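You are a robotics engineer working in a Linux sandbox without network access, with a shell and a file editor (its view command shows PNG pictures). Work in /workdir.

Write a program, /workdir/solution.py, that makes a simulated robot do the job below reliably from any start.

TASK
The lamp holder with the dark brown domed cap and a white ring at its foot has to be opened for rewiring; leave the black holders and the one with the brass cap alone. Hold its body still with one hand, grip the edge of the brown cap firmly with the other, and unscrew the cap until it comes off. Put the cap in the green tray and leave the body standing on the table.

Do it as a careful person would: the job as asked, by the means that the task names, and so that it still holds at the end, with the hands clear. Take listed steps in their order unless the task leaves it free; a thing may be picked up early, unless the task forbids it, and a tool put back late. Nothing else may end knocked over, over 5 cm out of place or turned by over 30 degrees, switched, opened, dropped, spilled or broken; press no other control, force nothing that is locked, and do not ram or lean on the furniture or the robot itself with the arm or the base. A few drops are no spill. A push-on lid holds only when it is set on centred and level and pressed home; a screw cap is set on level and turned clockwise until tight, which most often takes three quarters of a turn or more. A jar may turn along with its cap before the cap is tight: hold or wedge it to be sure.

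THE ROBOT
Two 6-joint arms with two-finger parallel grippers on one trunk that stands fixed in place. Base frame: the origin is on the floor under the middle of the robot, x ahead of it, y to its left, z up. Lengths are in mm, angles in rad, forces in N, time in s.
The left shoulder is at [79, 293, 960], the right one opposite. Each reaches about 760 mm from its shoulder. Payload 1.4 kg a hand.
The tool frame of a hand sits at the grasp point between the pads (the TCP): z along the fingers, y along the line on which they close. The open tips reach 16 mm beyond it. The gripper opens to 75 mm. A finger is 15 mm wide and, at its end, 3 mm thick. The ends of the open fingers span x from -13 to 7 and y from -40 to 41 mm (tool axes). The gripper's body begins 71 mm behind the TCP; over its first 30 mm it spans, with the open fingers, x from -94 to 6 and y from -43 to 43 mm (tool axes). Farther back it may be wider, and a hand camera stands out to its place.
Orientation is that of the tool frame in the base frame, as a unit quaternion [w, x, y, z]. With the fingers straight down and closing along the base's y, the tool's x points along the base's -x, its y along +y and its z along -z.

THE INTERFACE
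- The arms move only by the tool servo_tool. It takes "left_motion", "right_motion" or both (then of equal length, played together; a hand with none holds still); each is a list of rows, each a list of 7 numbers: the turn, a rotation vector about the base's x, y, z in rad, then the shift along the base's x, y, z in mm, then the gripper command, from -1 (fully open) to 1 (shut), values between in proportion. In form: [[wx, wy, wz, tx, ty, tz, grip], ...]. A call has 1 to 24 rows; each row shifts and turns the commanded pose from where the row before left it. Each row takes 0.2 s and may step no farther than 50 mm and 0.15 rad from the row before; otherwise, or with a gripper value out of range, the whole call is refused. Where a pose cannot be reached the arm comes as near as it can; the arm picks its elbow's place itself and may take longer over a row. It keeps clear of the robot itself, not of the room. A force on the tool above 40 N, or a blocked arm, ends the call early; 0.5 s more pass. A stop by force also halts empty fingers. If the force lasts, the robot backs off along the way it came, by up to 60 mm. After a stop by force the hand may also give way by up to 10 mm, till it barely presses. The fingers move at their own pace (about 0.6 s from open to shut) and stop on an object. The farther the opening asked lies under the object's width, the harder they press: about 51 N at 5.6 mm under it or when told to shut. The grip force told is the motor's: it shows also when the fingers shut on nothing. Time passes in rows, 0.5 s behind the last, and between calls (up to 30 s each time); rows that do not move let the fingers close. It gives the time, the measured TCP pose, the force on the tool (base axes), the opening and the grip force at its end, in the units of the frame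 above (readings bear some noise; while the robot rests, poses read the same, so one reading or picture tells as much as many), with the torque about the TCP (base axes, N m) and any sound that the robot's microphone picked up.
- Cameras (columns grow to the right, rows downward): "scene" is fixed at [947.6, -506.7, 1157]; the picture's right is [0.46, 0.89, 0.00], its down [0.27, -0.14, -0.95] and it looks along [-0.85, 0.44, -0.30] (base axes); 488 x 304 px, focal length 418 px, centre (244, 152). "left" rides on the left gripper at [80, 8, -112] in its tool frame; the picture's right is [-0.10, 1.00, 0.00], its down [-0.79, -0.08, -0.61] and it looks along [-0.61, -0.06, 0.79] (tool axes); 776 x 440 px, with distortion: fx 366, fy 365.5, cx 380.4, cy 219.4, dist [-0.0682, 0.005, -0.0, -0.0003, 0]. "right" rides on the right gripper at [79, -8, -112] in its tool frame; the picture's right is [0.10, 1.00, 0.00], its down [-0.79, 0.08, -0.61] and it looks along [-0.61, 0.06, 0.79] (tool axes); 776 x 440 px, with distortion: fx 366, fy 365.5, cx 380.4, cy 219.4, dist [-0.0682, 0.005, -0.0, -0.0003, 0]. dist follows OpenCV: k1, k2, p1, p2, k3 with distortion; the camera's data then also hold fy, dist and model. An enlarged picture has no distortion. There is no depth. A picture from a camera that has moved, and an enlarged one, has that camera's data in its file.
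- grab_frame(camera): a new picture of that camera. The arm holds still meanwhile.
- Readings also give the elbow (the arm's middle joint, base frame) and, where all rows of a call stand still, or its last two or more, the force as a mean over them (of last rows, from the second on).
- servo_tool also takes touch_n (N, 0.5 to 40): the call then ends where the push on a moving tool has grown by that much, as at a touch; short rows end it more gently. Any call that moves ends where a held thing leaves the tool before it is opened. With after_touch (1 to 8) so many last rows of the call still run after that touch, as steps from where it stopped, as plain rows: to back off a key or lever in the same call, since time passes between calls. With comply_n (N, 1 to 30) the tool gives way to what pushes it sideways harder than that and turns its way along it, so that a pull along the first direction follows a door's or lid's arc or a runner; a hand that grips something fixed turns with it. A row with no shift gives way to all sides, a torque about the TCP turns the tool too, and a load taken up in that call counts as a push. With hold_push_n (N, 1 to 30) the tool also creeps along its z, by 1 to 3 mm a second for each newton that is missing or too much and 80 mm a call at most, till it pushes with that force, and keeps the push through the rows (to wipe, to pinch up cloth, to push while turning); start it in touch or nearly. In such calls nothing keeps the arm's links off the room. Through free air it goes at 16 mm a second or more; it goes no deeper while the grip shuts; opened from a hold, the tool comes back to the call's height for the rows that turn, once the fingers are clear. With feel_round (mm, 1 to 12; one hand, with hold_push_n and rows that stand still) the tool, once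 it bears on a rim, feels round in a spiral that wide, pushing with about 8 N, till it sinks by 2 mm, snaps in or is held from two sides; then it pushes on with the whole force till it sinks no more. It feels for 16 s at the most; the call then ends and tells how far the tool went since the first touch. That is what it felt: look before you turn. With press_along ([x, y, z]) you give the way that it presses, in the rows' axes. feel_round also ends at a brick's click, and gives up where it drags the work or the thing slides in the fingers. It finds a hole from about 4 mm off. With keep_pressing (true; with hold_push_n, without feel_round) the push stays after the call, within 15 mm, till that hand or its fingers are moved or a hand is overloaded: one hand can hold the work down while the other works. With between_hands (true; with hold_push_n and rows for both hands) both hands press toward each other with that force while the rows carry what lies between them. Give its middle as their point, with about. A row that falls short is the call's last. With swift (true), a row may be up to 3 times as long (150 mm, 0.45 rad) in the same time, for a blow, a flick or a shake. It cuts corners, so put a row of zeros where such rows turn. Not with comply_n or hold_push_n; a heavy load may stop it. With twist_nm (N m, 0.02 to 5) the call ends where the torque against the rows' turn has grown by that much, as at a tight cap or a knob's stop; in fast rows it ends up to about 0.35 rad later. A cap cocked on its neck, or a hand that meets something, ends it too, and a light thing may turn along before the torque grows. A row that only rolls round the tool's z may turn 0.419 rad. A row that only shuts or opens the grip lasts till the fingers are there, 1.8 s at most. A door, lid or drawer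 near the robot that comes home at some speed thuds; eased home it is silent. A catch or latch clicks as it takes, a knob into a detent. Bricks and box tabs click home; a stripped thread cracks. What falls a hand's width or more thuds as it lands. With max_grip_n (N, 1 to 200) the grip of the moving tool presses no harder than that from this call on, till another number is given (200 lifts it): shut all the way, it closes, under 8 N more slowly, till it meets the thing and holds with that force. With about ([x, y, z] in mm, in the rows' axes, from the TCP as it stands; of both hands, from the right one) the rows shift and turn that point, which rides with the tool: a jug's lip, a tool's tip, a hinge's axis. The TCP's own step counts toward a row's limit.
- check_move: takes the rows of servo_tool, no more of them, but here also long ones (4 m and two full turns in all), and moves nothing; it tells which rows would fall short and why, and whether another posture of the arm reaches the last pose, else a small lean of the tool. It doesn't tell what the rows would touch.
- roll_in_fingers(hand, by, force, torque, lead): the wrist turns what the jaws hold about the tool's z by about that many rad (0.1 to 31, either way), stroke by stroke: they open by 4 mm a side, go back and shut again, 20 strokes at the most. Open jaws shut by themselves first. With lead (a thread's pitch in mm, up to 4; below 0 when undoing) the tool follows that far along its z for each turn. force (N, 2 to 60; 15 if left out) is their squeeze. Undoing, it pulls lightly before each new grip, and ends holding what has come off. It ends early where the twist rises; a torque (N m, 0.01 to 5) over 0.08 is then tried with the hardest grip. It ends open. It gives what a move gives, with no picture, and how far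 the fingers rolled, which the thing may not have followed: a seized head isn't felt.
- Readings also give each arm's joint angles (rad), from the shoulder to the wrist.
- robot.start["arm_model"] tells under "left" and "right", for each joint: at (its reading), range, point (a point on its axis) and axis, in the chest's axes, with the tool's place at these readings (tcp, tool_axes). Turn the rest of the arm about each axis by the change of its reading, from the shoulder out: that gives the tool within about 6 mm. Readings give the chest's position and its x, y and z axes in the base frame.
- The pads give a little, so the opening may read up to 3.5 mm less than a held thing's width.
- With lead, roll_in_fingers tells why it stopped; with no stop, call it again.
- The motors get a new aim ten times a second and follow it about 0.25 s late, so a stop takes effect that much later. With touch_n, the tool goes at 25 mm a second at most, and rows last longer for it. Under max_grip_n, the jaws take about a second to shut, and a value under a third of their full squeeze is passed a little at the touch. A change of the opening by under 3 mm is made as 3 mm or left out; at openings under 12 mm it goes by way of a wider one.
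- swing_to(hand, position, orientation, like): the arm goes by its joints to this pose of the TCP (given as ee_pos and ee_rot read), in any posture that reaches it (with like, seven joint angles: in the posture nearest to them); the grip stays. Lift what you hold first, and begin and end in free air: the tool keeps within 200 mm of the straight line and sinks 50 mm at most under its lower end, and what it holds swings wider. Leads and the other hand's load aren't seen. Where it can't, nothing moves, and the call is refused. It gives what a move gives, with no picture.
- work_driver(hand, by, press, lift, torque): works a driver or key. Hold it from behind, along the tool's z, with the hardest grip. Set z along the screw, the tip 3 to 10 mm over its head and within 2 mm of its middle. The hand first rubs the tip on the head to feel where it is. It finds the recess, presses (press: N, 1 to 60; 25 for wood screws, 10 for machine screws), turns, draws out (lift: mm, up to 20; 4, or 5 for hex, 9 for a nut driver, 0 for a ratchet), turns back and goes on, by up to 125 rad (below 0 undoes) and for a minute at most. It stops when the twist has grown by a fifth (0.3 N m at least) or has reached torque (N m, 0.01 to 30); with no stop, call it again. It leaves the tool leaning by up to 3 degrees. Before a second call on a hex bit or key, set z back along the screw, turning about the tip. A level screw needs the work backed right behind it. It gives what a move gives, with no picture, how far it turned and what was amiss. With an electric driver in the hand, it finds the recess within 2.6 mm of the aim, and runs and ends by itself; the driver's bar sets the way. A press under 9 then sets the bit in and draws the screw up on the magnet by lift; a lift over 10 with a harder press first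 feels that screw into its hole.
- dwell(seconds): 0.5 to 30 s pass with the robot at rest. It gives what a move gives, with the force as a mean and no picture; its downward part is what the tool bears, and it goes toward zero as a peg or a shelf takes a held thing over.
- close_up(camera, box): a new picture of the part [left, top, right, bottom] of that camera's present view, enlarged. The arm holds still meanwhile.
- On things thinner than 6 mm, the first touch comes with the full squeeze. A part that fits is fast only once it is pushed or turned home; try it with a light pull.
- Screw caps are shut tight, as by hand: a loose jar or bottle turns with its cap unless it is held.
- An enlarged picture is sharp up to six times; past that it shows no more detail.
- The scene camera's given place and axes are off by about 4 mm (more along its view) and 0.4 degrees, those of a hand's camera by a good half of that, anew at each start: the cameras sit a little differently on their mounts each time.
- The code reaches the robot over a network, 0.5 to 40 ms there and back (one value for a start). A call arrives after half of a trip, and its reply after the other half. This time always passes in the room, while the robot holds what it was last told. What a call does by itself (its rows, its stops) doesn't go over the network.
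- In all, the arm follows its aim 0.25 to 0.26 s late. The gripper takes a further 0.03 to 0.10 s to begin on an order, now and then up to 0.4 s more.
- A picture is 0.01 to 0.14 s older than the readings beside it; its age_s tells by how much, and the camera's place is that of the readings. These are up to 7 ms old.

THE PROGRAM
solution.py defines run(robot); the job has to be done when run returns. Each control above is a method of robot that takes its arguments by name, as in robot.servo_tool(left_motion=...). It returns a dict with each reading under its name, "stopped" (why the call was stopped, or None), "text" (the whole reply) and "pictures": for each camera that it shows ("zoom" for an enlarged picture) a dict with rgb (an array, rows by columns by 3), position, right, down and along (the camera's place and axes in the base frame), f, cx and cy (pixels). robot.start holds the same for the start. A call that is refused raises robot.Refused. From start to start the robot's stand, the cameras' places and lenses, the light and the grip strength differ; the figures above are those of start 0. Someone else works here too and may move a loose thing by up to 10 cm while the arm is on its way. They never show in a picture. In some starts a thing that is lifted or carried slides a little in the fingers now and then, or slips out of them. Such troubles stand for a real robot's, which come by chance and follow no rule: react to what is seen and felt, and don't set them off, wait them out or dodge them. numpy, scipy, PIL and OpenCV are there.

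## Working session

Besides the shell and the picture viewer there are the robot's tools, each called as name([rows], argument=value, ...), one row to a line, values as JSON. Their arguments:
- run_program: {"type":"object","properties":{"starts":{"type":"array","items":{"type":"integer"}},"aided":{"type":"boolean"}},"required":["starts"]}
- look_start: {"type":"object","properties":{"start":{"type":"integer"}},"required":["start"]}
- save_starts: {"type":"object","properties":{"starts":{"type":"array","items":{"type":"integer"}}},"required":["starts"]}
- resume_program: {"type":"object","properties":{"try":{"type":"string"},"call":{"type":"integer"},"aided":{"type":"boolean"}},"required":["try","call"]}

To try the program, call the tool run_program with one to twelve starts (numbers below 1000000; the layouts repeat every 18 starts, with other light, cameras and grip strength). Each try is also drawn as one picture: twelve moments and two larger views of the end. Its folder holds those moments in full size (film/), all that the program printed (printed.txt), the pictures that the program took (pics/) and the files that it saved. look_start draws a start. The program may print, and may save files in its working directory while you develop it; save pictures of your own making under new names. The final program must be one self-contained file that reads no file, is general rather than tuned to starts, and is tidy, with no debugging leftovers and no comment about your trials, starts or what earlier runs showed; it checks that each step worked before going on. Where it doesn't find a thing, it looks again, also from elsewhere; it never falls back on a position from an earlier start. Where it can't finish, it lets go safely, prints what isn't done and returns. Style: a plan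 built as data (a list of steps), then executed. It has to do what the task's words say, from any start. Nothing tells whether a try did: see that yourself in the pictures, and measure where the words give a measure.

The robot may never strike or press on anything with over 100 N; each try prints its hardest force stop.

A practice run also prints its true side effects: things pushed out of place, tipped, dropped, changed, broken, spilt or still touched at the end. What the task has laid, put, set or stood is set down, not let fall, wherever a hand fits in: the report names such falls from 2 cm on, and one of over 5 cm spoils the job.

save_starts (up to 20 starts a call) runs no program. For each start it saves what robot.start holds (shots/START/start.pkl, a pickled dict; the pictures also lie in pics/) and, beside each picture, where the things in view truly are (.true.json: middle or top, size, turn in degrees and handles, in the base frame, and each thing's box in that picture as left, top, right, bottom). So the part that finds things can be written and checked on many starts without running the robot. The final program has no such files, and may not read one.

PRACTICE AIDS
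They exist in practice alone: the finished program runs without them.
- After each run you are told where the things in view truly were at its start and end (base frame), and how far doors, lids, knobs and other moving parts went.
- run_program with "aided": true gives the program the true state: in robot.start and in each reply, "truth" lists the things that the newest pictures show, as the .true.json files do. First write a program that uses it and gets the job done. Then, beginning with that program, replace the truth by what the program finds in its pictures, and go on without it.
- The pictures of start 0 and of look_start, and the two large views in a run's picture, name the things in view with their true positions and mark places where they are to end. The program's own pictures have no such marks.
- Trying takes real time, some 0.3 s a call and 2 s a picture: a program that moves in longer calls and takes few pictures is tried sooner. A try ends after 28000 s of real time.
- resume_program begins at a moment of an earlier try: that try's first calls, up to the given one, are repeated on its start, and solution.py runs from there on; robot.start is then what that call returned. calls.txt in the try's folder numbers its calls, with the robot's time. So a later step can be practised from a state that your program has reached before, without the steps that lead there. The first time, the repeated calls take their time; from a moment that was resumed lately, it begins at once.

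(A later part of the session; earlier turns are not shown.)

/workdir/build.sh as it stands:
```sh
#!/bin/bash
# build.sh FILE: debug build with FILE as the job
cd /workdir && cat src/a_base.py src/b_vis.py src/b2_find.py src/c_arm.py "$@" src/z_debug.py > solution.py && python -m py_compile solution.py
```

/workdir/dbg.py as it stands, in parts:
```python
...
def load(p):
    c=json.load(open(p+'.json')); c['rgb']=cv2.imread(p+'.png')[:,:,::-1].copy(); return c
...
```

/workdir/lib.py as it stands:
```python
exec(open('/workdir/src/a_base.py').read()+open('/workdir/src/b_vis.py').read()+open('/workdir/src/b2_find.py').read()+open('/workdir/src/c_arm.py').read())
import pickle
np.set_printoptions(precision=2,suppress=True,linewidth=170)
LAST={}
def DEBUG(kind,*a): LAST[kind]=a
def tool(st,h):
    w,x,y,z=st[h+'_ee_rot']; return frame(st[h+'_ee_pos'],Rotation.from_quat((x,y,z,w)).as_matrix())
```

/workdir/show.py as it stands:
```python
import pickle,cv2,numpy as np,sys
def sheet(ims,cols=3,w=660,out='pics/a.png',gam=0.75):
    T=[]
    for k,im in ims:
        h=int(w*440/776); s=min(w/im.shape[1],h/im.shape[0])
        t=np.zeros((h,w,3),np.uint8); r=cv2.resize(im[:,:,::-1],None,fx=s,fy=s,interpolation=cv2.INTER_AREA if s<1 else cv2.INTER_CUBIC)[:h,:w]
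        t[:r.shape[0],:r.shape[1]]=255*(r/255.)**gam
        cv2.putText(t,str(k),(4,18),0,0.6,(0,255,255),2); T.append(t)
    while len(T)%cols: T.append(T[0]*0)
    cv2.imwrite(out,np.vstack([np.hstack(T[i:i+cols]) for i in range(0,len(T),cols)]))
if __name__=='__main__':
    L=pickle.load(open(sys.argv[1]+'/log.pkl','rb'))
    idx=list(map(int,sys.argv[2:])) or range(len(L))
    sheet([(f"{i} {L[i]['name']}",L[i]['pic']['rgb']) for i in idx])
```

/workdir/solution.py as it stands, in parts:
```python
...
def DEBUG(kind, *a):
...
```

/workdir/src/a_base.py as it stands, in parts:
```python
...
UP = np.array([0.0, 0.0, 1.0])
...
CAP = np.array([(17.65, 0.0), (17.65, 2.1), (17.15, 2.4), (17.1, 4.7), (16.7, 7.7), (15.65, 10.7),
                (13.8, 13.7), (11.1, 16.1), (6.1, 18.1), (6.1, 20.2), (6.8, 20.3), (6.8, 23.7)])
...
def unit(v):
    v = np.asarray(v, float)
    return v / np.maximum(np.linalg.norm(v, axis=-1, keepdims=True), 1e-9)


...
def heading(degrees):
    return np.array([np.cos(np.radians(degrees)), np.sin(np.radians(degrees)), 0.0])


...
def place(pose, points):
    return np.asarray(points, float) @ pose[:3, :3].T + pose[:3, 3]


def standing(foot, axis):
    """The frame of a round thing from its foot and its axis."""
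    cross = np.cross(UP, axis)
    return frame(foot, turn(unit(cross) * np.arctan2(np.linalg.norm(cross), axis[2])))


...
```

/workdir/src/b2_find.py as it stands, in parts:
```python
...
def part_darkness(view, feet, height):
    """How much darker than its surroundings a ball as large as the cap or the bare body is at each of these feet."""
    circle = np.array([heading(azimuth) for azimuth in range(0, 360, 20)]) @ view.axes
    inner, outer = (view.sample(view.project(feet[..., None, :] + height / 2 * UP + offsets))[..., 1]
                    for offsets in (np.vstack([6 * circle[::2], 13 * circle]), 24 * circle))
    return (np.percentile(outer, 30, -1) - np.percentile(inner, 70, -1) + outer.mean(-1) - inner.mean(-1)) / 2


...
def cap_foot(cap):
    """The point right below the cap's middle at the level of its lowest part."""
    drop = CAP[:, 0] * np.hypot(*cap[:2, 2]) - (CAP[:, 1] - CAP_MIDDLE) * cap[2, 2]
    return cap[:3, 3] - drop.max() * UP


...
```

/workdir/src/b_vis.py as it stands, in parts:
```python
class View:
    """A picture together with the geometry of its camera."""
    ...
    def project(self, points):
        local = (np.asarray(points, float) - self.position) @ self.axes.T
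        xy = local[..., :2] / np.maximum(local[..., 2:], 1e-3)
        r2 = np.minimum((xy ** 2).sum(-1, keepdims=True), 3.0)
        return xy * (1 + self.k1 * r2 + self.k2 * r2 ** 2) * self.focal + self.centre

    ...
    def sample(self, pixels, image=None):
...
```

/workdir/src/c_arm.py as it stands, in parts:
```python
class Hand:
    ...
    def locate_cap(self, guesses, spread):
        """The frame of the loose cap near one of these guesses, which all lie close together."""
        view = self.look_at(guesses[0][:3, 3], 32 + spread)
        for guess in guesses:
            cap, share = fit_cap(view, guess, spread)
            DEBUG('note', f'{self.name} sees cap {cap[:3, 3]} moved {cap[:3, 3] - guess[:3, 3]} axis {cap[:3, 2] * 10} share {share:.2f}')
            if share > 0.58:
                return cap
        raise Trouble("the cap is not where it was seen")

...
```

```bash
cd /workdir && sed -n '311,$p' runs/027_start113/trace.txt | grep -v '~' | grep -v 'share 0\.[0-4]' | cut -c1-150 | head -60; python show.py runs/027_start113 61 62 63 64 65 66
```

```text
   #253 l t279 tip [367.7 -11.2 870.1] err [-0.3  1.  -1. ] 0.4deg F [-5.2, 4.8, -1.6] M [-0.04, -0.08, 0.06] op 74.5
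[68] left sees cap [383.5 -93.4 763.3] moved [ 2.3 -7.4  3.4] axis [ 0.1 -0.2 10. ] share 0.81
[69] tray [435.4  87.1 749.8] yaw -2 share 1.00 n 74
[69] fetch azimuth -51 room 15
   #258 l t281 tip [352.7 -53.2 847.1] err [2.3 0.  0.8] 0.4deg F [-3.1, 4.5, 0.7] M [0.07, 0.06, -0.06] op 57.5
[70] left sees cap [385.6 -94.1 764.2] moved [ 2.2 -0.7  0.9] axis [ 0.1 -0.2 10. ] share 0.79
   #260 l t283 tip [368.5 -74.4 805.2] err [ 0.  -1.2  1.2] 0.4deg F [-3.3, 3.0, 1.2] M [0.16, 0.05, 0.06] op 57.5
[71] left sees cap [386.4 -95.4 764.1] moved [ 0.8 -1.3 -0.1] axis [ 0.  -0.1 10. ] share 0.81
   #262 l t284 tip [381.1 -87.3 774.8] err [1.1 0.4 0.1] 0.5deg F [-4.9, 5.4, 1.3] M [0.04, 0.08, -0.01] op 57.5
[72] left sees cap [388.  -95.1 764.5] moved [1.6 0.4 0.4] axis [-0.  -0.1 10. ] share 0.87
   #264 l t285 tip [387.9 -93.8 768.3] err [ 1.2 -0.3  1. ] 0.4deg F [-6.9, 6.8, 1.6] M [0.01, -0.04, 0.07] op 57.5
   #265 l t286 tip [387.9 -93.4 764.9] err [ 0.   0.4 -0.4] 0.2deg F [-0.7, -1.4, 1.9] M [0.07, 0.02, 0.03] op 57.5
   #266 l t287 tip [388.8 -94.4 762.9] err [ 0.9 -0.6  0.6] 0.2deg F [-5.7, 6.7, 1.6] M [0.02, -0.03, 0.04] op 57.5
   #267 l t288 tip [388.5 -94.1 760.7] err [ 0.6 -0.3  1.4] 0.2deg F [-2.8, 4.0, 3.2] M [0.07, -0.06, 0.02] op 57.5
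   #268 l t288 tip [388.8 -93.9 760.7] err [ 0.9 -0.1  4.4] 0.2deg F [-3.9, 2.9, 3.3] M [0.04, -0.14, 0.05] op 57.5
   #273 l t294 tip [389.  -93.7 805.5] err [-0.1  0.  -1.9] 0.2deg F [2.3, -3.0, -3.2] M [-0.04, -0.05, 0.0] op 33.2
[72] ==== lay the cap in the green tray
   #274 l t297 tip [434.4  89.2 798.6] err [-0.9  2.1 -1.3] 0.6deg F [6.7, -4.0, -2.4] M [0.04, 0.04, 0.11] op 33.2
[73] tray [431.2  80.4 752.7] yaw 177 share 0.88 n 175
   #276 l t299 tip [429.7  81.1 770.3] err [-1.5  0.7 -1.4] 0.9deg F [0.6, 0.6, 1.5] M [0.04, 0.05, -0.03] op 33.2
   #277 l t300 tip [428.1  82.  765.8] err [-1.7  0.9 -1.5] 0.3deg F [1.0, 0.5, 1.4] M [0.03, 0.05, -0.01] op 33.2
   #278 l t300 tip [430.2  81.3 764.6] err [0.5 0.2 0.3] 0.1deg F [-0.9, 1.5, 0.9] M [0.01, 0.07, -0.03] op 33.2
   #279 l t301 tip [430.9  80.  763.8] err [ 1.1 -1.1  2.5] 0.6deg F [0.1, 0.1, 2.4] M [0.08, 0.03, 0.0] op 33.2
   #280 l t302 tip [434.8  78.9 762.5] err [ 5.1 -2.2  4.2] 0.7deg F [-3.8, 1.2, 2.9] M [-0.04, 0.02, -0.03] op 33.0
[73] cap down, tip in tray [ 3.9 -1.4 10.2]
   #283 l t306 tip [403.2 117.8 826.2] err [-0.3  0.8  0.4] 0.2deg F [2.3, -2.3, -1.5] M [0.0, -0.08, 0.05] op 52.1
[73] ==== let go of the body
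[73] ==== see the cap lie in the tray
   #285 l t309 tip [371.3 116.5 874.8] err [0.3 0.4 0.9] 0.5deg F [-1.9, 1.9, -4.1] M [-0.04, -0.08, -0.07] op 75.0
[75] left sees cap [428.5  83.3 769.7] moved [ 1.3 -1.1  7. ] axis [ 0.1 -0.1 10. ] share 0.71
[76] tray [432.   82.9 747.1] yaw 178 share 0.98 n 122
[76] ==== stand the body back in its place
   #289 l t311 tip [261.  260.6 977.3] err [1.  0.6 2.3] 0.5deg F [-1.3, -1.1, -2.4] M [0.04, -0.07, -0.08] op 75.0
   #291 r t314 tip [ 332.  -216.5  881.4] err [-0.   1.7  1.1] 1.1deg F [-1.1, -0.8, 1.5] M [0.03, 0.05, -0.08] op 74.5
[78] right sees foot [ 400.4 -195.6  752.4] moved [ 13.4   6.5 -12.6] axis [2.2 1.1] lift None share 0.80
   #295 r t317 tip [ 352.5 -210.5  843.6] err [-1.2 -0.7 -0.3] 0.8deg F [2.9, 0.5, -0.1] M [-0.04, 0.05, 0.0] op 54.6
[79] right sees foot [ 402.3 -196.   752.6] moved [ 1.9 -0.5  0.3] axis [2.2 1.3] lift None share 0.78
   #297 r t318 tip [ 379.3 -203.3  814.2] err [1.8 0.2 2.7] 0.3deg F [-3.6, 0.5, 1.4] M [-0.03, 0.06, -0.01] op 54.6
[80] right sees foot [ 403.7 -197.3  753.5] moved [ 1.4 -1.2  0.9] axis [1.7 1.2] lift None share 0.81
   #299 r t320 tip [ 402.4 -198.8  781.4] err [ 1.2 -0.9  2.6] 0.4deg F [-3.8, 0.7, 2.2] M [-0.03, 0.07, -0.06] op 54.6
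   #300 r t321 tip [ 401.6 -197.   780.1] err [0.4 0.9 1.3] 0.2deg F [1.4, 1.5, 0.8] M [0.01, 0.04, 0.03] op 54.6
[81] right sees foot [ 404.  -196.1  753.7] moved [0.3 1.1 0.2] axis [1.7 1.4] lift None share 0.81
   #302 r t322 tip [ 409.6 -194.2  768.6] err [0.4 0.1 1.1] 0.1deg F [-3.0, -1.4, 1.2] M [0.02, 0.02, 0.03] op 54.6
   #306 r t326 tip [ 405.2 -195.4  782.1] err [-3.1 -1.  -0.7] 1.0deg F [0.3, -0.3, -3.6] M [0.01, -0.05, 0.01] op 33.4
   #307 r t329 tip [523.9 -89.9 780. ] err [-3.9 -1.4 -1.5] 1.1deg F [-6.7, -4.0, 0.2] M [0.02, -0.06, -0.01] op 33.4
[82] right sees foot [520.5 -91.3 765.2] moved [0.7 0.6 0.2] axis [2.3 0.8] lift None share 0.64
   #309 r t330 tip [526.3 -88.  777.2] err [0.2 1.3 1.6] 0.4deg F [-1.4, -1.3, 1.2] M [0.0, 0.05, -0.02] op 33.4
   #310 r t331 tip [525.8 -88.5 773.7] err [-0.6 -0.5 -0.5] 0.2deg F [-2.1, -0.7, 0.0] M [0.01, 0.01, -0.07] op 33.4
   #311 r t332 tip [526.3 -87.9 772.2] err [-0.1  0.2  1. ] 0.2deg F [-0.9, -0.2, 1.5] M [0.0, 0.01, 0.04] op 33.4
   #312 r t333 tip [526.2 -87.2 769.8] err [-0.1  0.9  1.6] 0.2deg F [-2.5, -2.2, 1.5] M [-0.02, 0.01, 0.01] op 33.4
   #313 r t334 tip [526.8 -87.1 769.6] err [0.5 1.  4.4] 0.4deg F [-2.1, -0.9, 3.2] M [-0.02, 0.16, -0.03] op 33.4
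[83] right sees foot [522.1 -87.7 756.1] moved [-0.1 -0.3  0.8] axis [1.1 1.1] lift None share 0.72
   #318 r t338 tip [ 486.6 -100.8  838. ] err [0.3 2.2 0.1] 0.4deg F [4.6, 1.4, -1.9] M [0.02, -0.03, 0.07] op 55.4
[83] ==== take the hands away
   #319 l t339 tip [261.5 258.6 975.2] err [ 1.5 -1.4  0.2] 0.7deg F [0.5, -0.3, 2.0] M [0.03, 0.04, 0.06] op 75.0
   #321 r t342 tip [ 446.8 -117.   905.8] err [-0.3  1.2  1.1] 0.3deg F [4.7, 2.0, 0.2] M [0.03, -0.04, 0.08] op 55.4
   #322 r t343 tip [ 446.1 -117.6  944.8] err [-0.6 -0.6 -1. ] 0.5deg F [0.8, 0.5, -2.9] M [0.02, -0.07, 0.0] op 55.4
   #323 r t346 tip [ 259.8 -258.5  977.9] err [-0.2  1.5  2.9] 0.6deg F [2.7, 1.8, 1.4] M [0.01, -0.06, -0.01] op 55.4
```

View /workdir/pics/a.png

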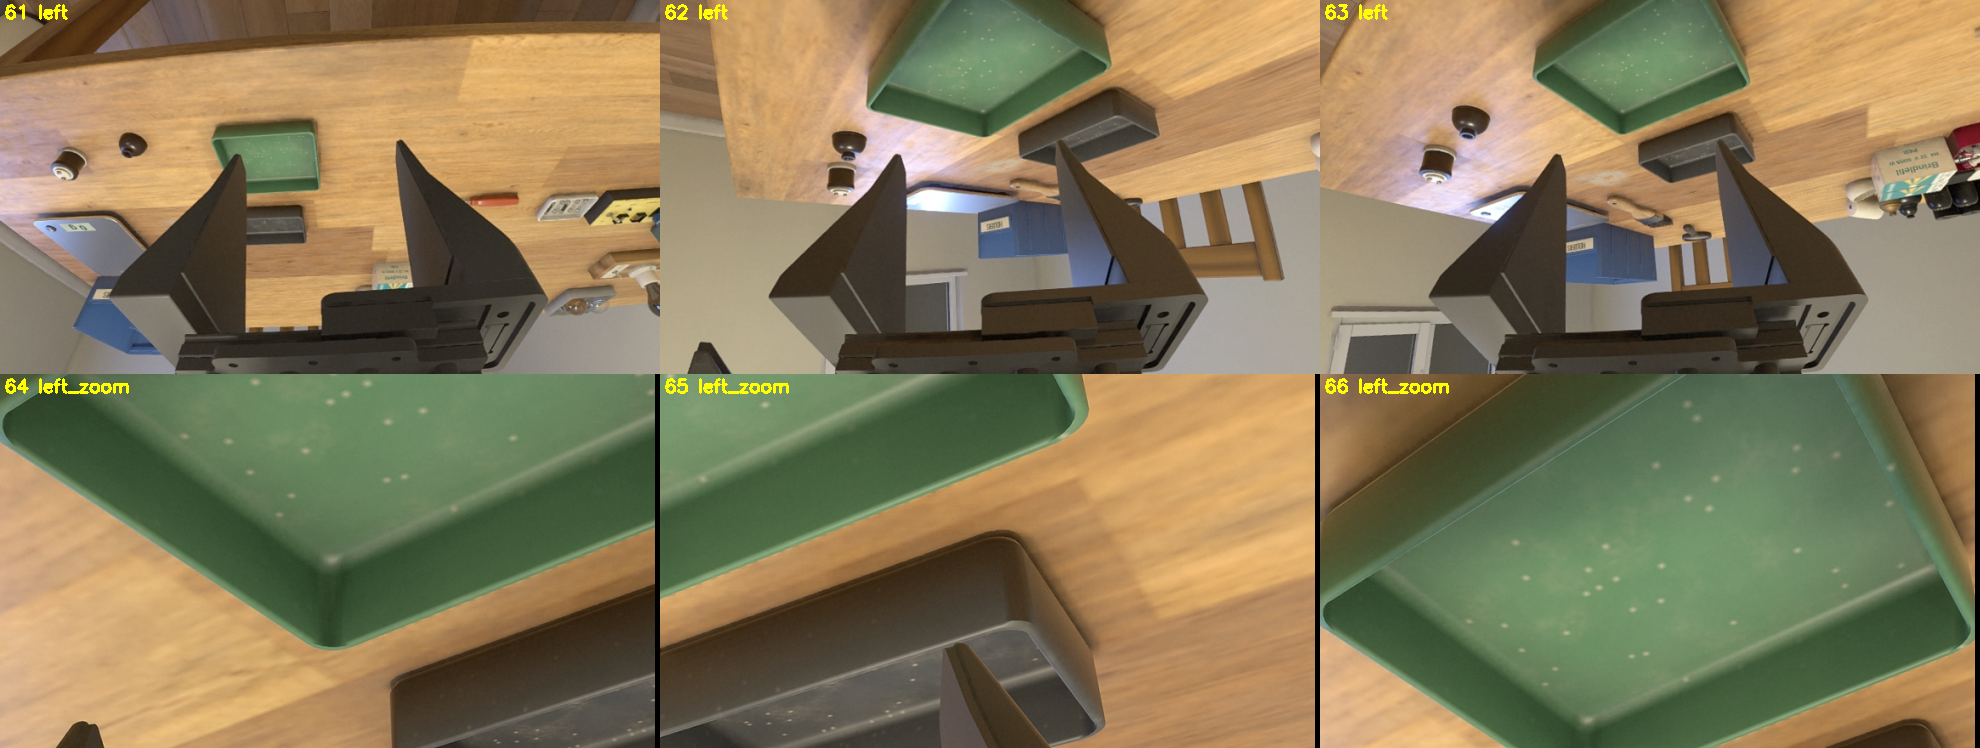

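```bash
cd /workdir && cat > t37.py <<'E'
from lib import *
import glob,re
good=[];bad=[]
for r in sorted(glob.glob('runs/027_*')+glob.glob('runs/019_*')+glob.glob('runs/02[56]_*')):
    L=pickle.load(open(r+'/log.pkl','rb'))
    sh={}
    for i,e in enumerate(L):
        for n in e.get('notes',[]):
            if 'lens' in n: sh[n.split()[0]]=np.array(n.split('[')[1].split(']')[0].split(),float)
            if 'sees cap' in n and float(n.split('share ')[1])>0.33:
                v=[np.array(x.split(),float) for x in re.findall(r'\[(.*?)\]',n)]
                cap=standing(v[0],unit(v[2])); s=float(n.split('share ')[1])
                view=View(e['pic'],tool(e['st'],'left')[:3,:3]@sh.get('left',np.zeros(3)))
                d=part_darkness(view,cap_foot(cap),CAP[-1,1])
                mid=place(cap,5*UP); pts=mid+np.array([r_*heading(a) for r_ in (4,9) for a in range(0,360,30)])@view.axes
                c=np.median(view.sample(view.project(pts)),0)
                (good if s>0.58 else bad).append(f'{r[5:8]}_{r[14:]}:{i} s{s:.2f} d{d:.2f} g{c[1]-c[0]:.2f}')
print('GOOD','; '.join(good)); print('BAD','; '.join(bad))
E
python t37.py
```

```text
GOOD 019_100:66 s0.67 d0.69 g-0.16; 019_101:63 s0.64 d0.69 g-0.14; 019_102:63 s0.63 d0.61 g-0.14; 019_104:63 s0.71 d0.70 g-0.15; 019_105:63 s0.65 d0.53 g-0.15; 019_106:65 s0.70 d0.68 g-0.17; 019_108:63 s0.83 d0.53 g-0.15; 019_109:66 s0.85 d0.70 g-0.16; 019_14:63 s0.69 d0.68 g-0.14; 019_17:65 s0.79 d0.45 g-0.16; 027_103:63 s0.67 d0.62 g-0.12; 027_107:63 s0.87 d0.52 g-0.16; 027_110:63 s0.67 d0.67 g-0.15; 027_111:64 s0.69 d0.66 g-0.14; 027_112:65 s0.77 d0.61 g-0.12; 027_113:68 s0.81 d0.77 g-0.16; 027_113:70 s0.79 d0.73 g-0.14; 027_113:71 s0.81 d0.71 g-0.14; 027_113:72 s0.87 d0.73 g-0.12; 027_113:75 s0.71 d0.59 g-0.17; 027_114:63 s0.83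 d0.57 g-0.16; 027_115:63 s0.65 d0.68 g-0.16; 027_116:64 s0.73 d0.58 g-0.19; 027_117:63 s0.69 d0.59 g-0.14; 027_118:64 s0.84 d0.64 g-0.12
BAD 027_113:64 s0.49 d0.13 g0.32
```

```bash
cd /workdir && python - <<'E'
p='src/c_arm.py'; s=open(p).read()
s=s.replace("            if share > 0.58:\n                return cap","            if share > 0.56 and part_darkness(view, cap_foot(cap), CAP[-1, 1]) > 0.25:\n                return cap")
open(p,'w').write(s)
E
./build.sh src/d_job.py; cat > sum.py <<'E'
import sys,glob,re
for r in sorted(glob.glob(f'runs/{sys.argv[1]}_*')):
    T=open(r+'/trace.txt').read().split('\n')
    sh=[float(l.split('share ')[1]) for l in T if 'sees foot' in l]
    miss=[l for l in T if 'stroke miss' in l]
    pulls=[(int(l.split('pull ')[1].split(':')[0]),float(l.split('gain ')[1].split()[0])) for l in T if '] pull' in l]
    no=[g for (p,g),(p2,_) in zip(pulls,pulls[1:]) if p==15 and p2==0]
    F=max(sum(float(x)**2 for x in re.search(r' F \[(.*?)\]',l).group(1).split(','))**.5 for l in T if ' F [' in l)
    b=[l.split('bench ')[1].split(' merit')[0] for l in T if 'bench' in l]
    print(r[9:],f'minshare {min(sh,default=0):.2f} lineups {len(miss)} maxno {max(no,default=0)} last {pulls[-2:]} F {F:.0f}',b,[l.split('TROUBLE')[1][:40] for l in T if 'TROUBLE' in l])
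E
python sum.py 027
```

```text
start103 minshare 0.62 lineups 18 maxno 1.0 last [(15, 9.3), (24, 15.5)] F 12 ['(400, -170, -85)'] []
start107 minshare 0.68 lineups 18 maxno 1.5 last [(0, -0.8), (15, 11.9)] F 13 ['(400, -190, -85)'] []
start110 minshare 0.62 lineups 18 maxno 1.2 last [(0, -1.6), (15, 12.5)] F 14 ['(400, -210, -85)'] []
start111 minshare 0.66 lineups 19 maxno 1.4 last [(15, 10.8), (24, 17.8)] F 12 ['(390, -150, -85)'] []
start112 minshare 0.58 lineups 19 maxno 1.2 last [(15, 9.7), (24, 17.3)] F 11 ['(340, -210, -85)'] []
start113 minshare 0.64 lineups 18 maxno 1.2 last [(0, -0.7), (15, 13.4)] F 13 ['(400, -200, -85)'] [' the left hand was stopped: stopped in r']
start114 minshare 0.62 lineups 18 maxno 0.7 last [(15, 10.0), (24, 19.5)] F 10 ['(380, -150, -85)'] []
start115 minshare 0.72 lineups 18 maxno 1.1 last [(15, 10.9), (24, 20.3)] F 11 ['(340, -170, -85)'] []
start116 minshare 0.74 lineups 19 maxno 1.5 last [(0, -1.1), (15, 11.2)] F 12 ['(400, -190, -85)'] []
start117 minshare 0.65 lineups 18 maxno 1.2 last [(15, 10.4), (24, 18.3)] F 10 ['(370, -150, -85)'] []
start118 minshare 0.72 lineups 19 maxno 1.3 last [(0, -0.9), (15, 14.5)] F 11 ['(350, -170, -85)'] []
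start119 minshare 0.00 lineups 0 maxno 0 last [] F 8 [] [' the left fingertips do not show clearly', ' the left fingertips do not show clearly', ' the left fingertips do not show clearly', ' the left fingertips do not show clearly', ' the left fingertips do not show clearly', ' the left fingertips do not show clearly', ' the left fingertips do not show clearly', ' the left fingertips do not show clearly']
```

run_program(starts=[119,120,121,122,123,124,125,126,127,128,129,130])

```text
start 119: the program ran to its end; ended at 281 s after 290 calls; force stops 0; side effects: none; picture: runs/028_start119/film.png
truly, at the start (base frame, mm): brown lamp holder middle [520.0, -90.0, 780.0], turned 180.0 degrees; sorting tray middle [420.0, 90.0, 774.0], turned 180.0 degrees; brown lamp holder cap middle [520.0, -90.0, 805.0], turned 180.0 degrees; sorting tray middle [578.0, 60.0, 774.0], turned 179.0 degrees; kitchen scale tare button middle [552.0, -345.0, 779.0], slid to -0.0 (shut 0.0, open 2.0); kitchen scale middle [638.0, -290.0, 769.0], turned -90.0 degrees; screwdriver middle [545.0, 399.0, 768.0], turned 0.0 degrees
truly, at the end (base frame, mm): brown lamp holder middle [522.0, -88.0, 780.0], turned -179.0 degrees; sorting tray middle [422.0, 88.0, 774.0], turned -180.0 degrees; brown lamp holder cap middle [429.0, 73.0, 776.0], turned 22.0 degrees; kitchen scale tare button middle [552.0, -345.0, 779.0], slid to -0.0 (shut 0.0, open 2.0); screwdriver middle [545.0, 399.0, 768.0], turned 0.0 degrees; sorting tray middle [578.0, 60.0, 774.0], turned 179.0 degrees; kitchen scale middle [638.0, -290.0, 769.0], turned -90.0 degrees
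truly, parts that move: kitchen scale tare button slides from 0 (shut) to 2 (open) mm: -0 at the start, -0 to -0 on the way, -0 at the end; lot two bulb carton flap turns from 0 (shut) to 170 (open) degrees: 0 at the start, 0 to 0 on the way, 0 at the end
The cap lies in the green tray and the body stands on the table.

start 120: the program ran to its end; ended at 286 s after 292 calls; force stops 0; side effects: none; picture: runs/028_start120/film.png
truly, at the start (base frame, mm): brown lamp holder middle [420.0, -90.0, 780.0], turned 180.0 degrees; sorting tray middle [320.0, 90.0, 774.0], turned 180.0 degrees; brown lamp holder cap middle [420.0, -90.0, 805.0], turned 180.0 degrees; sorting tray middle [478.0, 60.0, 774.0], turned 179.0 degrees; kitchen scale tare button middle [452.0, -345.0, 779.0], slid to -0.0 (shut 0.0, open 2.0); kitchen scale middle [538.0, -290.0, 769.0], turned -90.0 degrees; screwdriver middle [445.0, 399.0, 768.0], turned 0.0 degrees; lot two bulb carton flap middle [685.0, 254.0, 783.0], turned to 0.0 degrees (shut 0.0, open 170.0); dusting brush middle [670.0, -150.0, 768.0], turned -6.0 degrees
truly, at the end (base frame, mm): brown lamp holder middle [425.0, -91.0, 780.0], turned -180.0 degrees; sorting tray middle [322.0, 88.0, 774.0], turned -180.0 degrees; brown lamp holder cap middle [330.0, 81.0, 776.0], turned 46.0 degrees; kitchen scale tare button middle [452.0, -345.0, 779.0], slid to -0.0 (shut 0.0, open 2.0); kitchen scale middle [538.0, -290.0, 769.0], turned -90.0 degrees; sorting tray middle [478.0, 60.0, 774.0], turned 179.0 degrees
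truly, parts that move: kitchen scale tare button slides from 0 (shut) to 2 (open) mm: -0 at the start, -0 to -0 on the way, -0 at the end; lot two bulb carton flap turns from 0 (shut) to 170 (open) degrees: 0 at the start, 0 to 0 on the way, 0 at the end; lot one bulb carton flap turns from 0 (shut) to 170 (open) degrees: 0 at the start, 0 to 0 on the way, 0 at the end
The cap lies in the green tray and the body stands on the table.

start 121: the program ran to its end; ended at 274 s after 282 calls; force stops 0; side effects: none; picture: runs/028_start121/film.png
truly, at the start (base frame, mm): brown lamp holder middle [520.0, -90.0, 780.0], turned 180.0 degrees; sorting tray middle [420.0, 90.0, 774.0], turned 180.0 degrees; brown lamp holder cap middle [520.0, -90.0, 805.0], turned 180.0 degrees; sorting tray middle [578.0, 60.0, 774.0], turned 179.0 degrees; screwdriver middle [545.0, 399.0, 768.0], turned 0.0 degrees; kitchen scale middle [638.0, -290.0, 769.0], turned -90.0 degrees
truly, at the end (base frame, mm): brown lamp holder middle [525.0, -89.0, 780.0], turned 178.0 degrees; sorting tray middle [421.0, 89.0, 774.0], turned 180.0 degrees; brown lamp holder cap middle [431.0, 88.0, 776.0], turned 13.0 degrees; kitchen scale tare button middle [552.0, -345.0, 779.0], slid to -0.0 (shut 0.0, open 2.0); screwdriver middle [545.0, 399.0, 768.0], turned 0.0 degrees; sorting tray middle [578.0, 60.0, 774.0], turned 179.0 degrees; kitchen scale middle [638.0, -290.0, 769.0], turned -90.0 degrees
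truly, parts that move: kitchen scale tare button slides from 0 (shut) to 2 (open) mm: -0 at the start, -0 to -0 on the way, -0 at the end; lot two bulb carton flap turns from 0 (shut) to 170 (open) degrees: 0 at the start, 0 to 0 on the way, 0 at the end
The cap lies in the green tray and the body stands on the table.

start 122: the program ran to its end; ended at 282 s after 284 calls; force stops 0; side effects: none; picture: runs/028_start122/film.png
truly, at the start (base frame, mm): brown lamp holder middle [420.0, -90.0, 780.0], turned 180.0 degrees; brown lamp holder cap middle [420.0, -90.0, 805.0], turned 180.0 degrees; sorting tray middle [320.0, 90.0, 774.0], turned 180.0 degrees; sorting tray middle [478.0, 60.0, 774.0], turned 179.0 degrees; kitchen scale tare button middle [452.0, -345.0, 779.0], slid to -0.0 (shut 0.0, open 2.0); kitchen scale middle [538.0, -290.0, 769.0], turned -90.0 degrees; dusting brush middle [670.0, -150.0, 768.0], turned -6.0 degrees; screwdriver middle [445.0, 399.0, 768.0], turned 0.0 degrees; lot two bulb carton flap middle [685.0, 254.0, 783.0], turned to 0.0 degrees (shut 0.0, open 170.0)
truly, at the end (base frame, mm): brown lamp holder middle [424.0, -88.0, 780.0], turned -180.0 degrees; sorting tray middle [325.0, 86.0, 774.0], turned -180.0 degrees; brown lamp holder cap middle [330.0, 74.0, 776.0], turned 20.0 degrees; kitchen scale tare button middle [452.0, -345.0, 779.0], slid to -0.0 (shut 0.0, open 2.0); screwdriver middle [445.0, 399.0, 768.0], turned 0.0 degrees; kitchen scale middle [538.0, -290.0, 769.0], turned -90.0 degrees; sorting tray middle [478.0, 60.0, 774.0], turned 179.0 degrees
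truly, parts that move: kitchen scale tare button slides from 0 (shut) to 2 (open) mm: -0 at the start, -0 to -0 on the way, -0 at the end; lot two bulb carton flap turns from 0 (shut) to 170 (open) degrees: 0 at the start, 0 to 0 on the way, 0 at the end; lot one bulb carton flap turns from 0 (shut) to 170 (open) degrees: 0 at the start, 0 to 0 on the way, 0 at the end
The cap lies in the green tray and the body stands on the table.

start 123: the program ran to its end; ended at 275 s after 282 calls; force stops 0; side effects: none; picture: runs/028_start123/film.png
truly, at the start (base frame, mm): brown lamp holder middle [520.0, -90.0, 780.0], turned 180.0 degrees; sorting tray middle [420.0, 90.0, 774.0], turned 180.0 degrees; brown lamp holder cap middle [520.0, -90.0, 805.0], turned 180.0 degrees; sorting tray middle [578.0, 60.0, 774.0], turned 179.0 degrees; kitchen scale tare button middle [552.0, -345.0, 779.0], slid to -0.0 (shut 0.0, open 2.0); kitchen scale middle [638.0, -290.0, 769.0], turned -90.0 degrees
truly, at the end (base frame, mm): brown lamp holder middle [523.0, -89.0, 780.0], turned -180.0 degrees; sorting tray middle [421.0, 89.0, 774.0], turned -180.0 degrees; brown lamp holder cap middle [421.0, 79.0, 776.0], turned 35.0 degrees; screwdriver middle [545.0, 399.0, 768.0], turned 0.0 degrees; sorting tray middle [578.0, 60.0, 774.0], turned 179.0 degrees; kitchen scale middle [638.0, -290.0, 769.0], turned -90.0 degrees
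truly, parts that move: kitchen scale tare button slides from 0 (shut) to 2 (open) mm: -0 at the start, -0 to -0 on the way, -0 at the end; lot two bulb carton flap turns from 0 (shut) to 170 (open) degrees: 0 at the start, 0 to 0 on the way, 0 at the end; lot one bulb carton flap turns from 0 (shut) to 170 (open) degrees: 0 at the start, 0 to 0 on the way, 0 at the end
The cap lies in the green tray and the body stands on the table.

start 124: the program ran to its end; ended at 274 s after 280 calls; force stops 0; side effects: none; picture: runs/028_start124/film.png
truly, at the start (base frame, mm): brown lamp holder middle [420.0, -90.0, 780.0], turned 180.0 degrees; sorting tray middle [320.0, 90.0, 774.0], turned 180.0 degrees; kitchen scale tare button middle [452.0, -345.0, 779.0], slid to -0.0 (shut 0.0, open 2.0); sorting tray middle [478.0, 60.0, 774.0], turned 179.0 degrees; brown lamp holder cap middle [420.0, -90.0, 805.0], turned 180.0 degrees; kitchen scale middle [538.0, -290.0, 769.0], turned -90.0 degrees; screwdriver middle [445.0, 399.0, 768.0], turned 0.0 degrees
truly, at the end (base frame, mm): brown lamp holder middle [423.0, -88.0, 780.0], turned 179.0 degrees; sorting tray middle [323.0, 88.0, 774.0], turned -180.0 degrees; brown lamp holder cap middle [330.0, 79.0, 776.0], turned 5.0 degrees; kitchen scale tare button middle [452.0, -345.0, 779.0], slid to -0.0 (shut 0.0, open 2.0); screwdriver middle [445.0, 399.0, 768.0], turned 0.0 degrees; kitchen scale middle [538.0, -290.0, 769.0], turned -90.0 degrees; sorting tray middle [478.0, 60.0, 774.0], turned 179.0 degrees
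truly, parts that move: kitchen scale tare button slides from 0 (shut) to 2 (open) mm: -0 at the start, -0 to -0 on the way, -0 at the end; lot two bulb carton flap turns from 0 (shut) to 170 (open) degrees: 0 at the start, 0 to 0 on the way, 0 at the end; lot one bulb carton flap turns from 0 (shut) to 170 (open) degrees: 0 at the start, 0 to 0 on the way, 0 at the end
The cap lies in the green tray and the body stands on the table.

start 125: the program ran to its end; ended at 286 s after 289 calls; force stops 0; side effects: none; picture: runs/028_start125/film.png
truly, at the start (base frame, mm): brown lamp holder middle [520.0, -90.0, 780.0], turned 180.0 degrees; sorting tray middle [420.0, 90.0, 774.0], turned 180.0 degrees; brown lamp holder cap middle [520.0, -90.0, 805.0], turned 180.0 degrees; kitchen scale tare button middle [552.0, -345.0, 779.0], slid to -0.0 (shut 0.0, open 2.0); sorting tray middle [578.0, 60.0, 774.0], turned 179.0 degrees; kitchen scale middle [638.0, -290.0, 769.0], turned -90.0 degrees; screwdriver middle [545.0, 399.0, 768.0], turned 0.0 degrees
truly, at the end (base frame, mm): brown lamp holder middle [521.0, -91.0, 780.0], turned 179.0 degrees; sorting tray middle [422.0, 89.0, 774.0], turned 180.0 degrees; brown lamp holder cap middle [434.0, 83.0, 776.0], turned 51.0 degrees; kitchen scale tare button middle [552.0, -345.0, 779.0], slid to -0.0 (shut 0.0, open 2.0); screwdriver middle [545.0, 399.0, 768.0], turned 0.0 degrees; sorting tray middle [578.0, 60.0, 774.0], turned 179.0 degrees; kitchen scale middle [638.0, -290.0, 769.0], turned -90.0 degrees
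truly, parts that move: kitchen scale tare button slides from 0 (shut) to 2 (open) mm: -0 at the start, -0 to -0 on the way, -0 at the end; lot two bulb carton flap turns from 0 (shut) to 170 (open) degrees: 0 at the start, 0 to 0 on the way, 0 at the end
The cap lies in the green tray and the body stands on the table.

start 126: the program ran to its end; ended at 286 s after 284 calls; force stops 0; side effects: none; picture: runs/028_start126/film.png
truly, at the start (base frame, mm): brown lamp holder middle [470.0, -40.0, 780.0], turned 180.0 degrees; brown lamp holder cap middle [470.0, -40.0, 805.0], turned 180.0 degrees; sorting tray middle [370.0, 140.0, 774.0], turned 180.0 degrees; kitchen scale tare button middle [502.0, -295.0, 779.0], slid to -0.0 (shut 0.0, open 2.0); sorting tray middle [528.0, 110.0, 774.0], turned 179.0 degrees; kitchen scale middle [588.0, -240.0, 769.0], turned -90.0 degrees; screwdriver middle [495.0, 449.0, 768.0], turned 0.0 degrees
truly, at the end (base frame, mm): brown lamp holder middle [474.0, -40.0, 780.0], turned 176.0 degrees; brown lamp holder cap middle [382.0, 139.0, 776.0], turned 15.0 degrees; sorting tray middle [373.0, 138.0, 774.0], turned 180.0 degrees; kitchen scale tare button middle [502.0, -295.0, 779.0], slid to -0.0 (shut 0.0, open 2.0); sorting tray middle [528.0, 110.0, 774.0], turned 179.0 degrees; screwdriver middle [495.0, 449.0, 768.0], turned 0.0 degrees; kitchen scale middle [588.0, -240.0, 769.0], turned -90.0 degrees
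truly, parts that move: kitchen scale tare button slides from 0 (shut) to 2 (open) mm: -0 at the start, -0 to -0 on the way, -0 at the end; lot two bulb carton flap turns from 0 (shut) to 170 (open) degrees: 0 at the start, 0 to 0 on the way, 0 at the end; lot one bulb carton flap turns from 0 (shut) to 170 (open) degrees: 0 at the start, 0 to 0 on the way, 0 at the end
The cap lies in the green tray and the body stands on the table.

start 127: the program ran to its end; ended at 292 s after 291 calls; force stops 0; side effects: none; picture: runs/028_start127/film.png
truly, at the start (base frame, mm): brown lamp holder middle [420.0, -90.0, 780.0], turned 180.0 degrees; sorting tray middle [320.0, 90.0, 774.0], turned 180.0 degrees; sorting tray middle [478.0, 60.0, 774.0], turned 179.0 degrees; kitchen scale tare button middle [452.0, -345.0, 779.0], slid to -0.0 (shut 0.0, open 2.0); brown lamp holder cap middle [420.0, -90.0, 805.0], turned 180.0 degrees; kitchen scale middle [538.0, -290.0, 769.0], turned -90.0 degrees; screwdriver middle [445.0, 399.0, 768.0], turned 0.0 degrees
truly, at the end (base frame, mm): brown lamp holder middle [423.0, -92.0, 780.0], turned -178.0 degrees; sorting tray middle [322.0, 88.0, 774.0], turned 180.0 degrees; brown lamp holder cap middle [337.0, 75.0, 776.0], turned 29.0 degrees; kitchen scale tare button middle [452.0, -345.0, 779.0], slid to -0.0 (shut 0.0, open 2.0); screwdriver middle [445.0, 399.0, 768.0], turned 0.0 degrees; kitchen scale middle [538.0, -290.0, 769.0], turned -90.0 degrees; sorting tray middle [478.0, 60.0, 774.0], turned 179.0 degrees
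truly, parts that move: kitchen scale tare button slides from 0 (shut) to 2 (open) mm: -0 at the start, -0 to -0 on the way, -0 at the end; lot two bulb carton flap turns from 0 (shut) to 170 (open) degrees: 0 at the start, 0 to 0 on the way, 0 at the end; lot one bulb carton flap turns from 0 (shut) to 170 (open) degrees: 0 at the start, 0 to 0 on the way, 0 at the end
The cap lies in the green tray and the body stands on the table.

start 128: the program ran to its end; ended at 296 s after 294 calls; force stops 0; side effects: none; picture: runs/028_start128/film.png
truly, at the start (base frame, mm): brown lamp holder middle [520.0, -90.0, 780.0], turned 180.0 degrees; sorting tray middle [420.0, 90.0, 774.0], turned 180.0 degrees; brown lamp holder cap middle [520.0, -90.0, 805.0], turned 180.0 degrees; kitchen scale tare button middle [552.0, -345.0, 779.0], slid to -0.0 (shut 0.0, open 2.0); sorting tray middle [578.0, 60.0, 774.0], turned 179.0 degrees; kitchen scale middle [638.0, -290.0, 769.0], turned -90.0 degrees; screwdriver middle [545.0, 399.0, 768.0], turned 0.0 degrees
truly, at the end (base frame, mm): brown lamp holder middle [523.0, -90.0, 780.0], turned -176.0 degrees; sorting tray middle [422.0, 88.0, 774.0], turned -180.0 degrees; brown lamp holder cap middle [431.0, 81.0, 776.0], turned 39.0 degrees; screwdriver middle [545.0, 399.0, 768.0], turned 0.0 degrees; sorting tray middle [578.0, 60.0, 774.0], turned 179.0 degrees; kitchen scale middle [638.0, -290.0, 769.0], turned -90.0 degrees
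truly, parts that move: kitchen scale tare button slides from 0 (shut) to 2 (open) mm: -0 at the start, -0 to -0 on the way, -0 at the end; lot two bulb carton flap turns from 0 (shut) to 170 (open) degrees: 0 at the start, 0 to 0 on the way, 0 at the end; lot one bulb carton flap turns from 0 (shut) to 170 (open) degrees: 0 at the start, 0 to 0 on the way, 0 at the end
The cap lies in the green tray and the body stands on the table.

start 129: the program ran to its end; ended at 282 s after 283 calls; force stops 0; side effects: none; picture: runs/028_start129/film.png
truly, at the start (base frame, mm): brown lamp holder middle [470.0, -40.0, 780.0], turned 180.0 degrees; sorting tray middle [370.0, 140.0, 774.0], turned -180.0 degrees; brown lamp holder cap middle [470.0, -40.0, 805.0], turned 180.0 degrees; sorting tray middle [528.0, 110.0, 774.0], turned 179.0 degrees; kitchen scale tare button middle [502.0, -295.0, 779.0], slid to -0.0 (shut 0.0, open 2.0); kitchen scale middle [588.0, -240.0, 769.0], turned -90.0 degrees; screwdriver middle [495.0, 449.0, 768.0], turned 0.0 degrees; lot two bulb carton flap middle [735.0, 304.0, 783.0], turned to 0.0 degrees (shut 0.0, open 170.0); dusting brush middle [720.0, -100.0, 768.0], turned -6.0 degrees
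truly, at the end (base frame, mm): brown lamp holder middle [473.0, -40.0, 780.0], turned -177.0 degrees; sorting tray middle [373.0, 138.0, 774.0], turned -180.0 degrees; brown lamp holder cap middle [377.0, 127.0, 776.0], turned 31.0 degrees; kitchen scale tare button middle [502.0, -295.0, 779.0], slid to -0.0 (shut 0.0, open 2.0); sorting tray middle [528.0, 110.0, 774.0], turned 179.0 degrees; screwdriver middle [495.0, 449.0, 768.0], turned 0.0 degrees; kitchen scale middle [588.0, -240.0, 769.0], turned -90.0 degrees
truly, parts that move: kitchen scale tare button slides from 0 (shut) to 2 (open) mm: -0 at the start, -0 to -0 on the way, -0 at the end; lot two bulb carton flap turns from 0 (shut) to 170 (open) degrees: 0 at the start, 0 to 0 on the way, 0 at the end; lot one bulb carton flap turns from 0 (shut) to 170 (open) degrees: 0 at the start, 0 to 0 on the way, 0 at the end
The cap lies in the green tray and the body stands on the table.

start 130: the program ran to its end; ended at 291 s after 294 calls; force stops 0; side effects: none; picture: runs/028_start130/film.png
truly, at the start (base frame, mm): brown lamp holder middle [420.0, -90.0, 780.0], turned 180.0 degrees; sorting tray middle [320.0, 90.0, 774.0], turned 180.0 degrees; sorting tray middle [478.0, 60.0, 774.0], turned 179.0 degrees; kitchen scale tare button middle [452.0, -345.0, 779.0], slid to -0.0 (shut 0.0, open 2.0); brown lamp holder cap middle [420.0, -90.0, 805.0], turned 180.0 degrees; kitchen scale middle [538.0, -290.0, 769.0], turned -90.0 degrees; screwdriver middle [445.0, 399.0, 768.0], turned 0.0 degrees
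truly, at the end (base frame, mm): brown lamp holder middle [422.0, -91.0, 780.0], turned 180.0 degrees; brown lamp holder cap middle [336.0, 88.0, 776.0], turned 40.0 degrees; sorting tray middle [330.0, 90.0, 774.0], turned -180.0 degrees; kitchen scale tare button middle [452.0, -345.0, 779.0], slid to -0.0 (shut 0.0, open 2.0); kitchen scale middle [538.0, -290.0, 769.0], turned -90.0 degrees; sorting tray middle [478.0, 60.0, 774.0], turned 179.0 degrees
truly, parts that move: kitchen scale tare button slides from 0 (shut) to 2 (open) mm: -0 at the start, -0 to -0 on the way, -0 at the end; lot two bulb carton flap turns from 0 (shut) to 170 (open) degrees: 0 at the start, 0 to 0 on the way, 0 at the end; lot one bulb carton flap turns from 0 (shut) to 170 (open) degrees: 0 at the start, 0 to 0 on the way, 0 at the end
The cap lies in the green tray and the body stands on the table.
```

View /workdir/runs/028_start130/film.png

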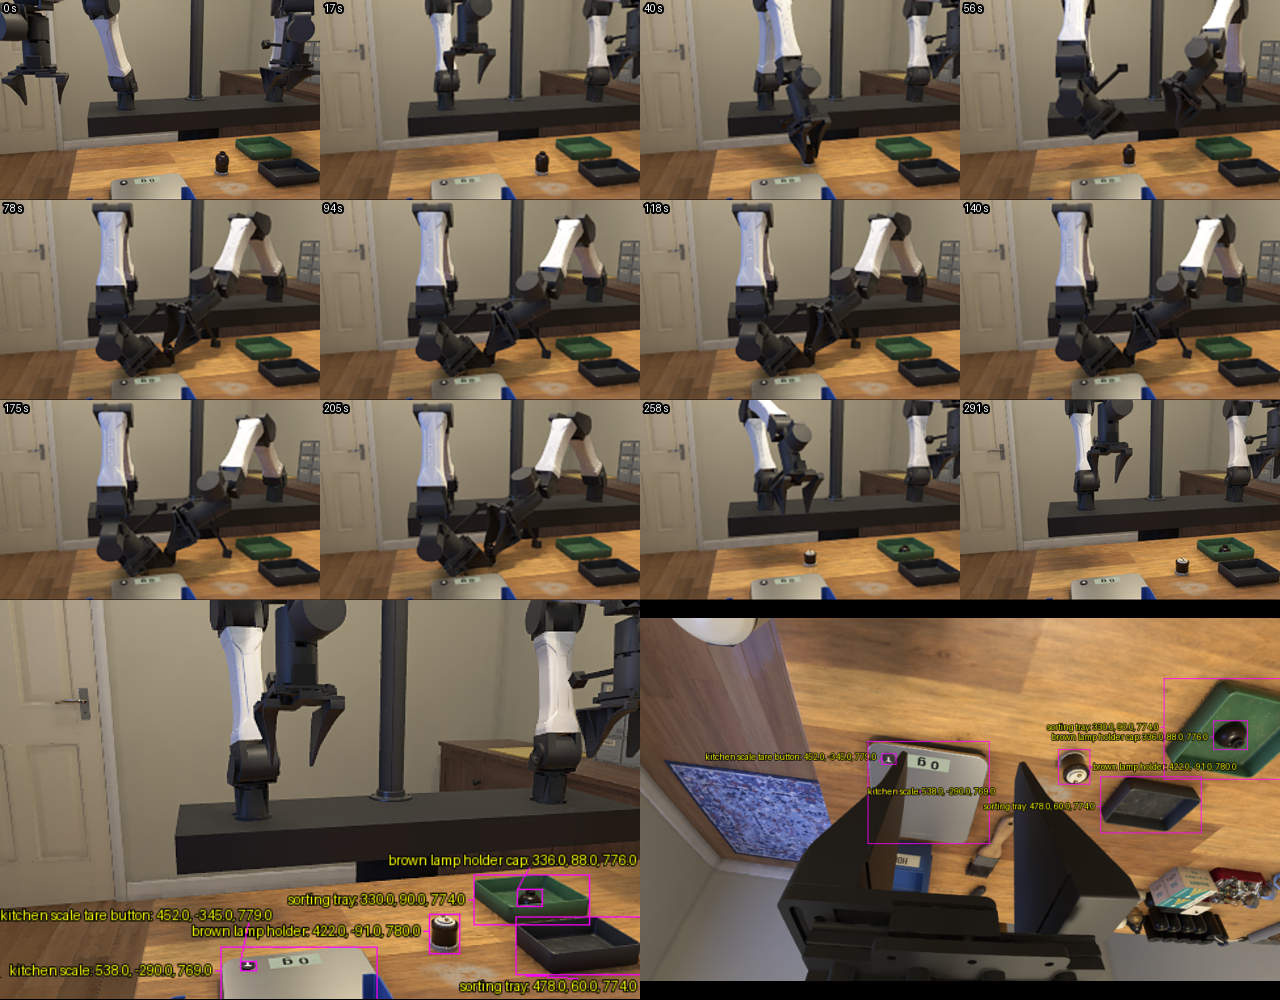

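```bash
cd /workdir && python sum.py 028; cat > final.sh <<'E'
#!/bin/bash
# final.sh: clean build
cd /workdir && cat src/a_base.py src/b_vis.py src/b2_find.py src/c_arm.py src/d_job.py | grep -v '^ *DEBUG(' > solution.py && python -m py_compile solution.py && (python -m pyflakes solution.py 2>/dev/null; wc -l solution.py; awk 'length>120' solution.py | wc -l)
E
chmod +x final.sh; ./final.sh
```

```text
start119 minshare 0.64 lineups 20 maxno 1.6 last [(15, 10.2), (24, 19.4)] F 12 ['(400, -190, -85)'] []
start120 minshare 0.61 lineups 19 maxno 1.1 last [(15, 10.9), (24, 21.4)] F 11 ['(340, -200, -85)'] []
start121 minshare 0.66 lineups 18 maxno 1.0 last [(15, 8.7), (24, 16.5)] F 12 ['(400, -180, -85)'] []
start122 minshare 0.68 lineups 18 maxno 1.2 last [(15, 8.8), (24, 19.2)] F 11 ['(340, -200, -85)'] []
start123 minshare 0.69 lineups 18 maxno 1.3 last [(15, 9.6), (24, 19.2)] F 13 ['(400, -210, -85)'] []
start124 minshare 0.62 lineups 18 maxno 1.1 last [(0, -0.6), (15, 11.5)] F 12 ['(340, -210, -85)'] []
start125 minshare 0.70 lineups 19 maxno 1.1 last [(0, -0.9), (15, 12.6)] F 12 ['(400, -190, -85)'] []
start126 minshare 0.59 lineups 18 maxno 0.8 last [(0, -1.3), (15, 13.2)] F 10 ['(390, -130, -85)'] []
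start127 minshare 0.68 lineups 20 maxno 1.2 last [(0, -1.5), (15, 14.9)] F 10 ['(340, -210, -85)'] []
start128 minshare 0.64 lineups 20 maxno 1.2 last [(15, 10.6), (24, 22.5)] F 14 ['(400, -210, -85)'] []
start129 minshare 0.63 lineups 18 maxno 1.0 last [(15, 10.1), (24, 21.3)] F 11 ['(390, -150, -85)'] []
start130 minshare 0.69 lineups 20 maxno 0.9 last [(0, -1.0), (15, 11.2)] F 12 ['(340, -210, -85)'] []
1150 solution.py
3
```

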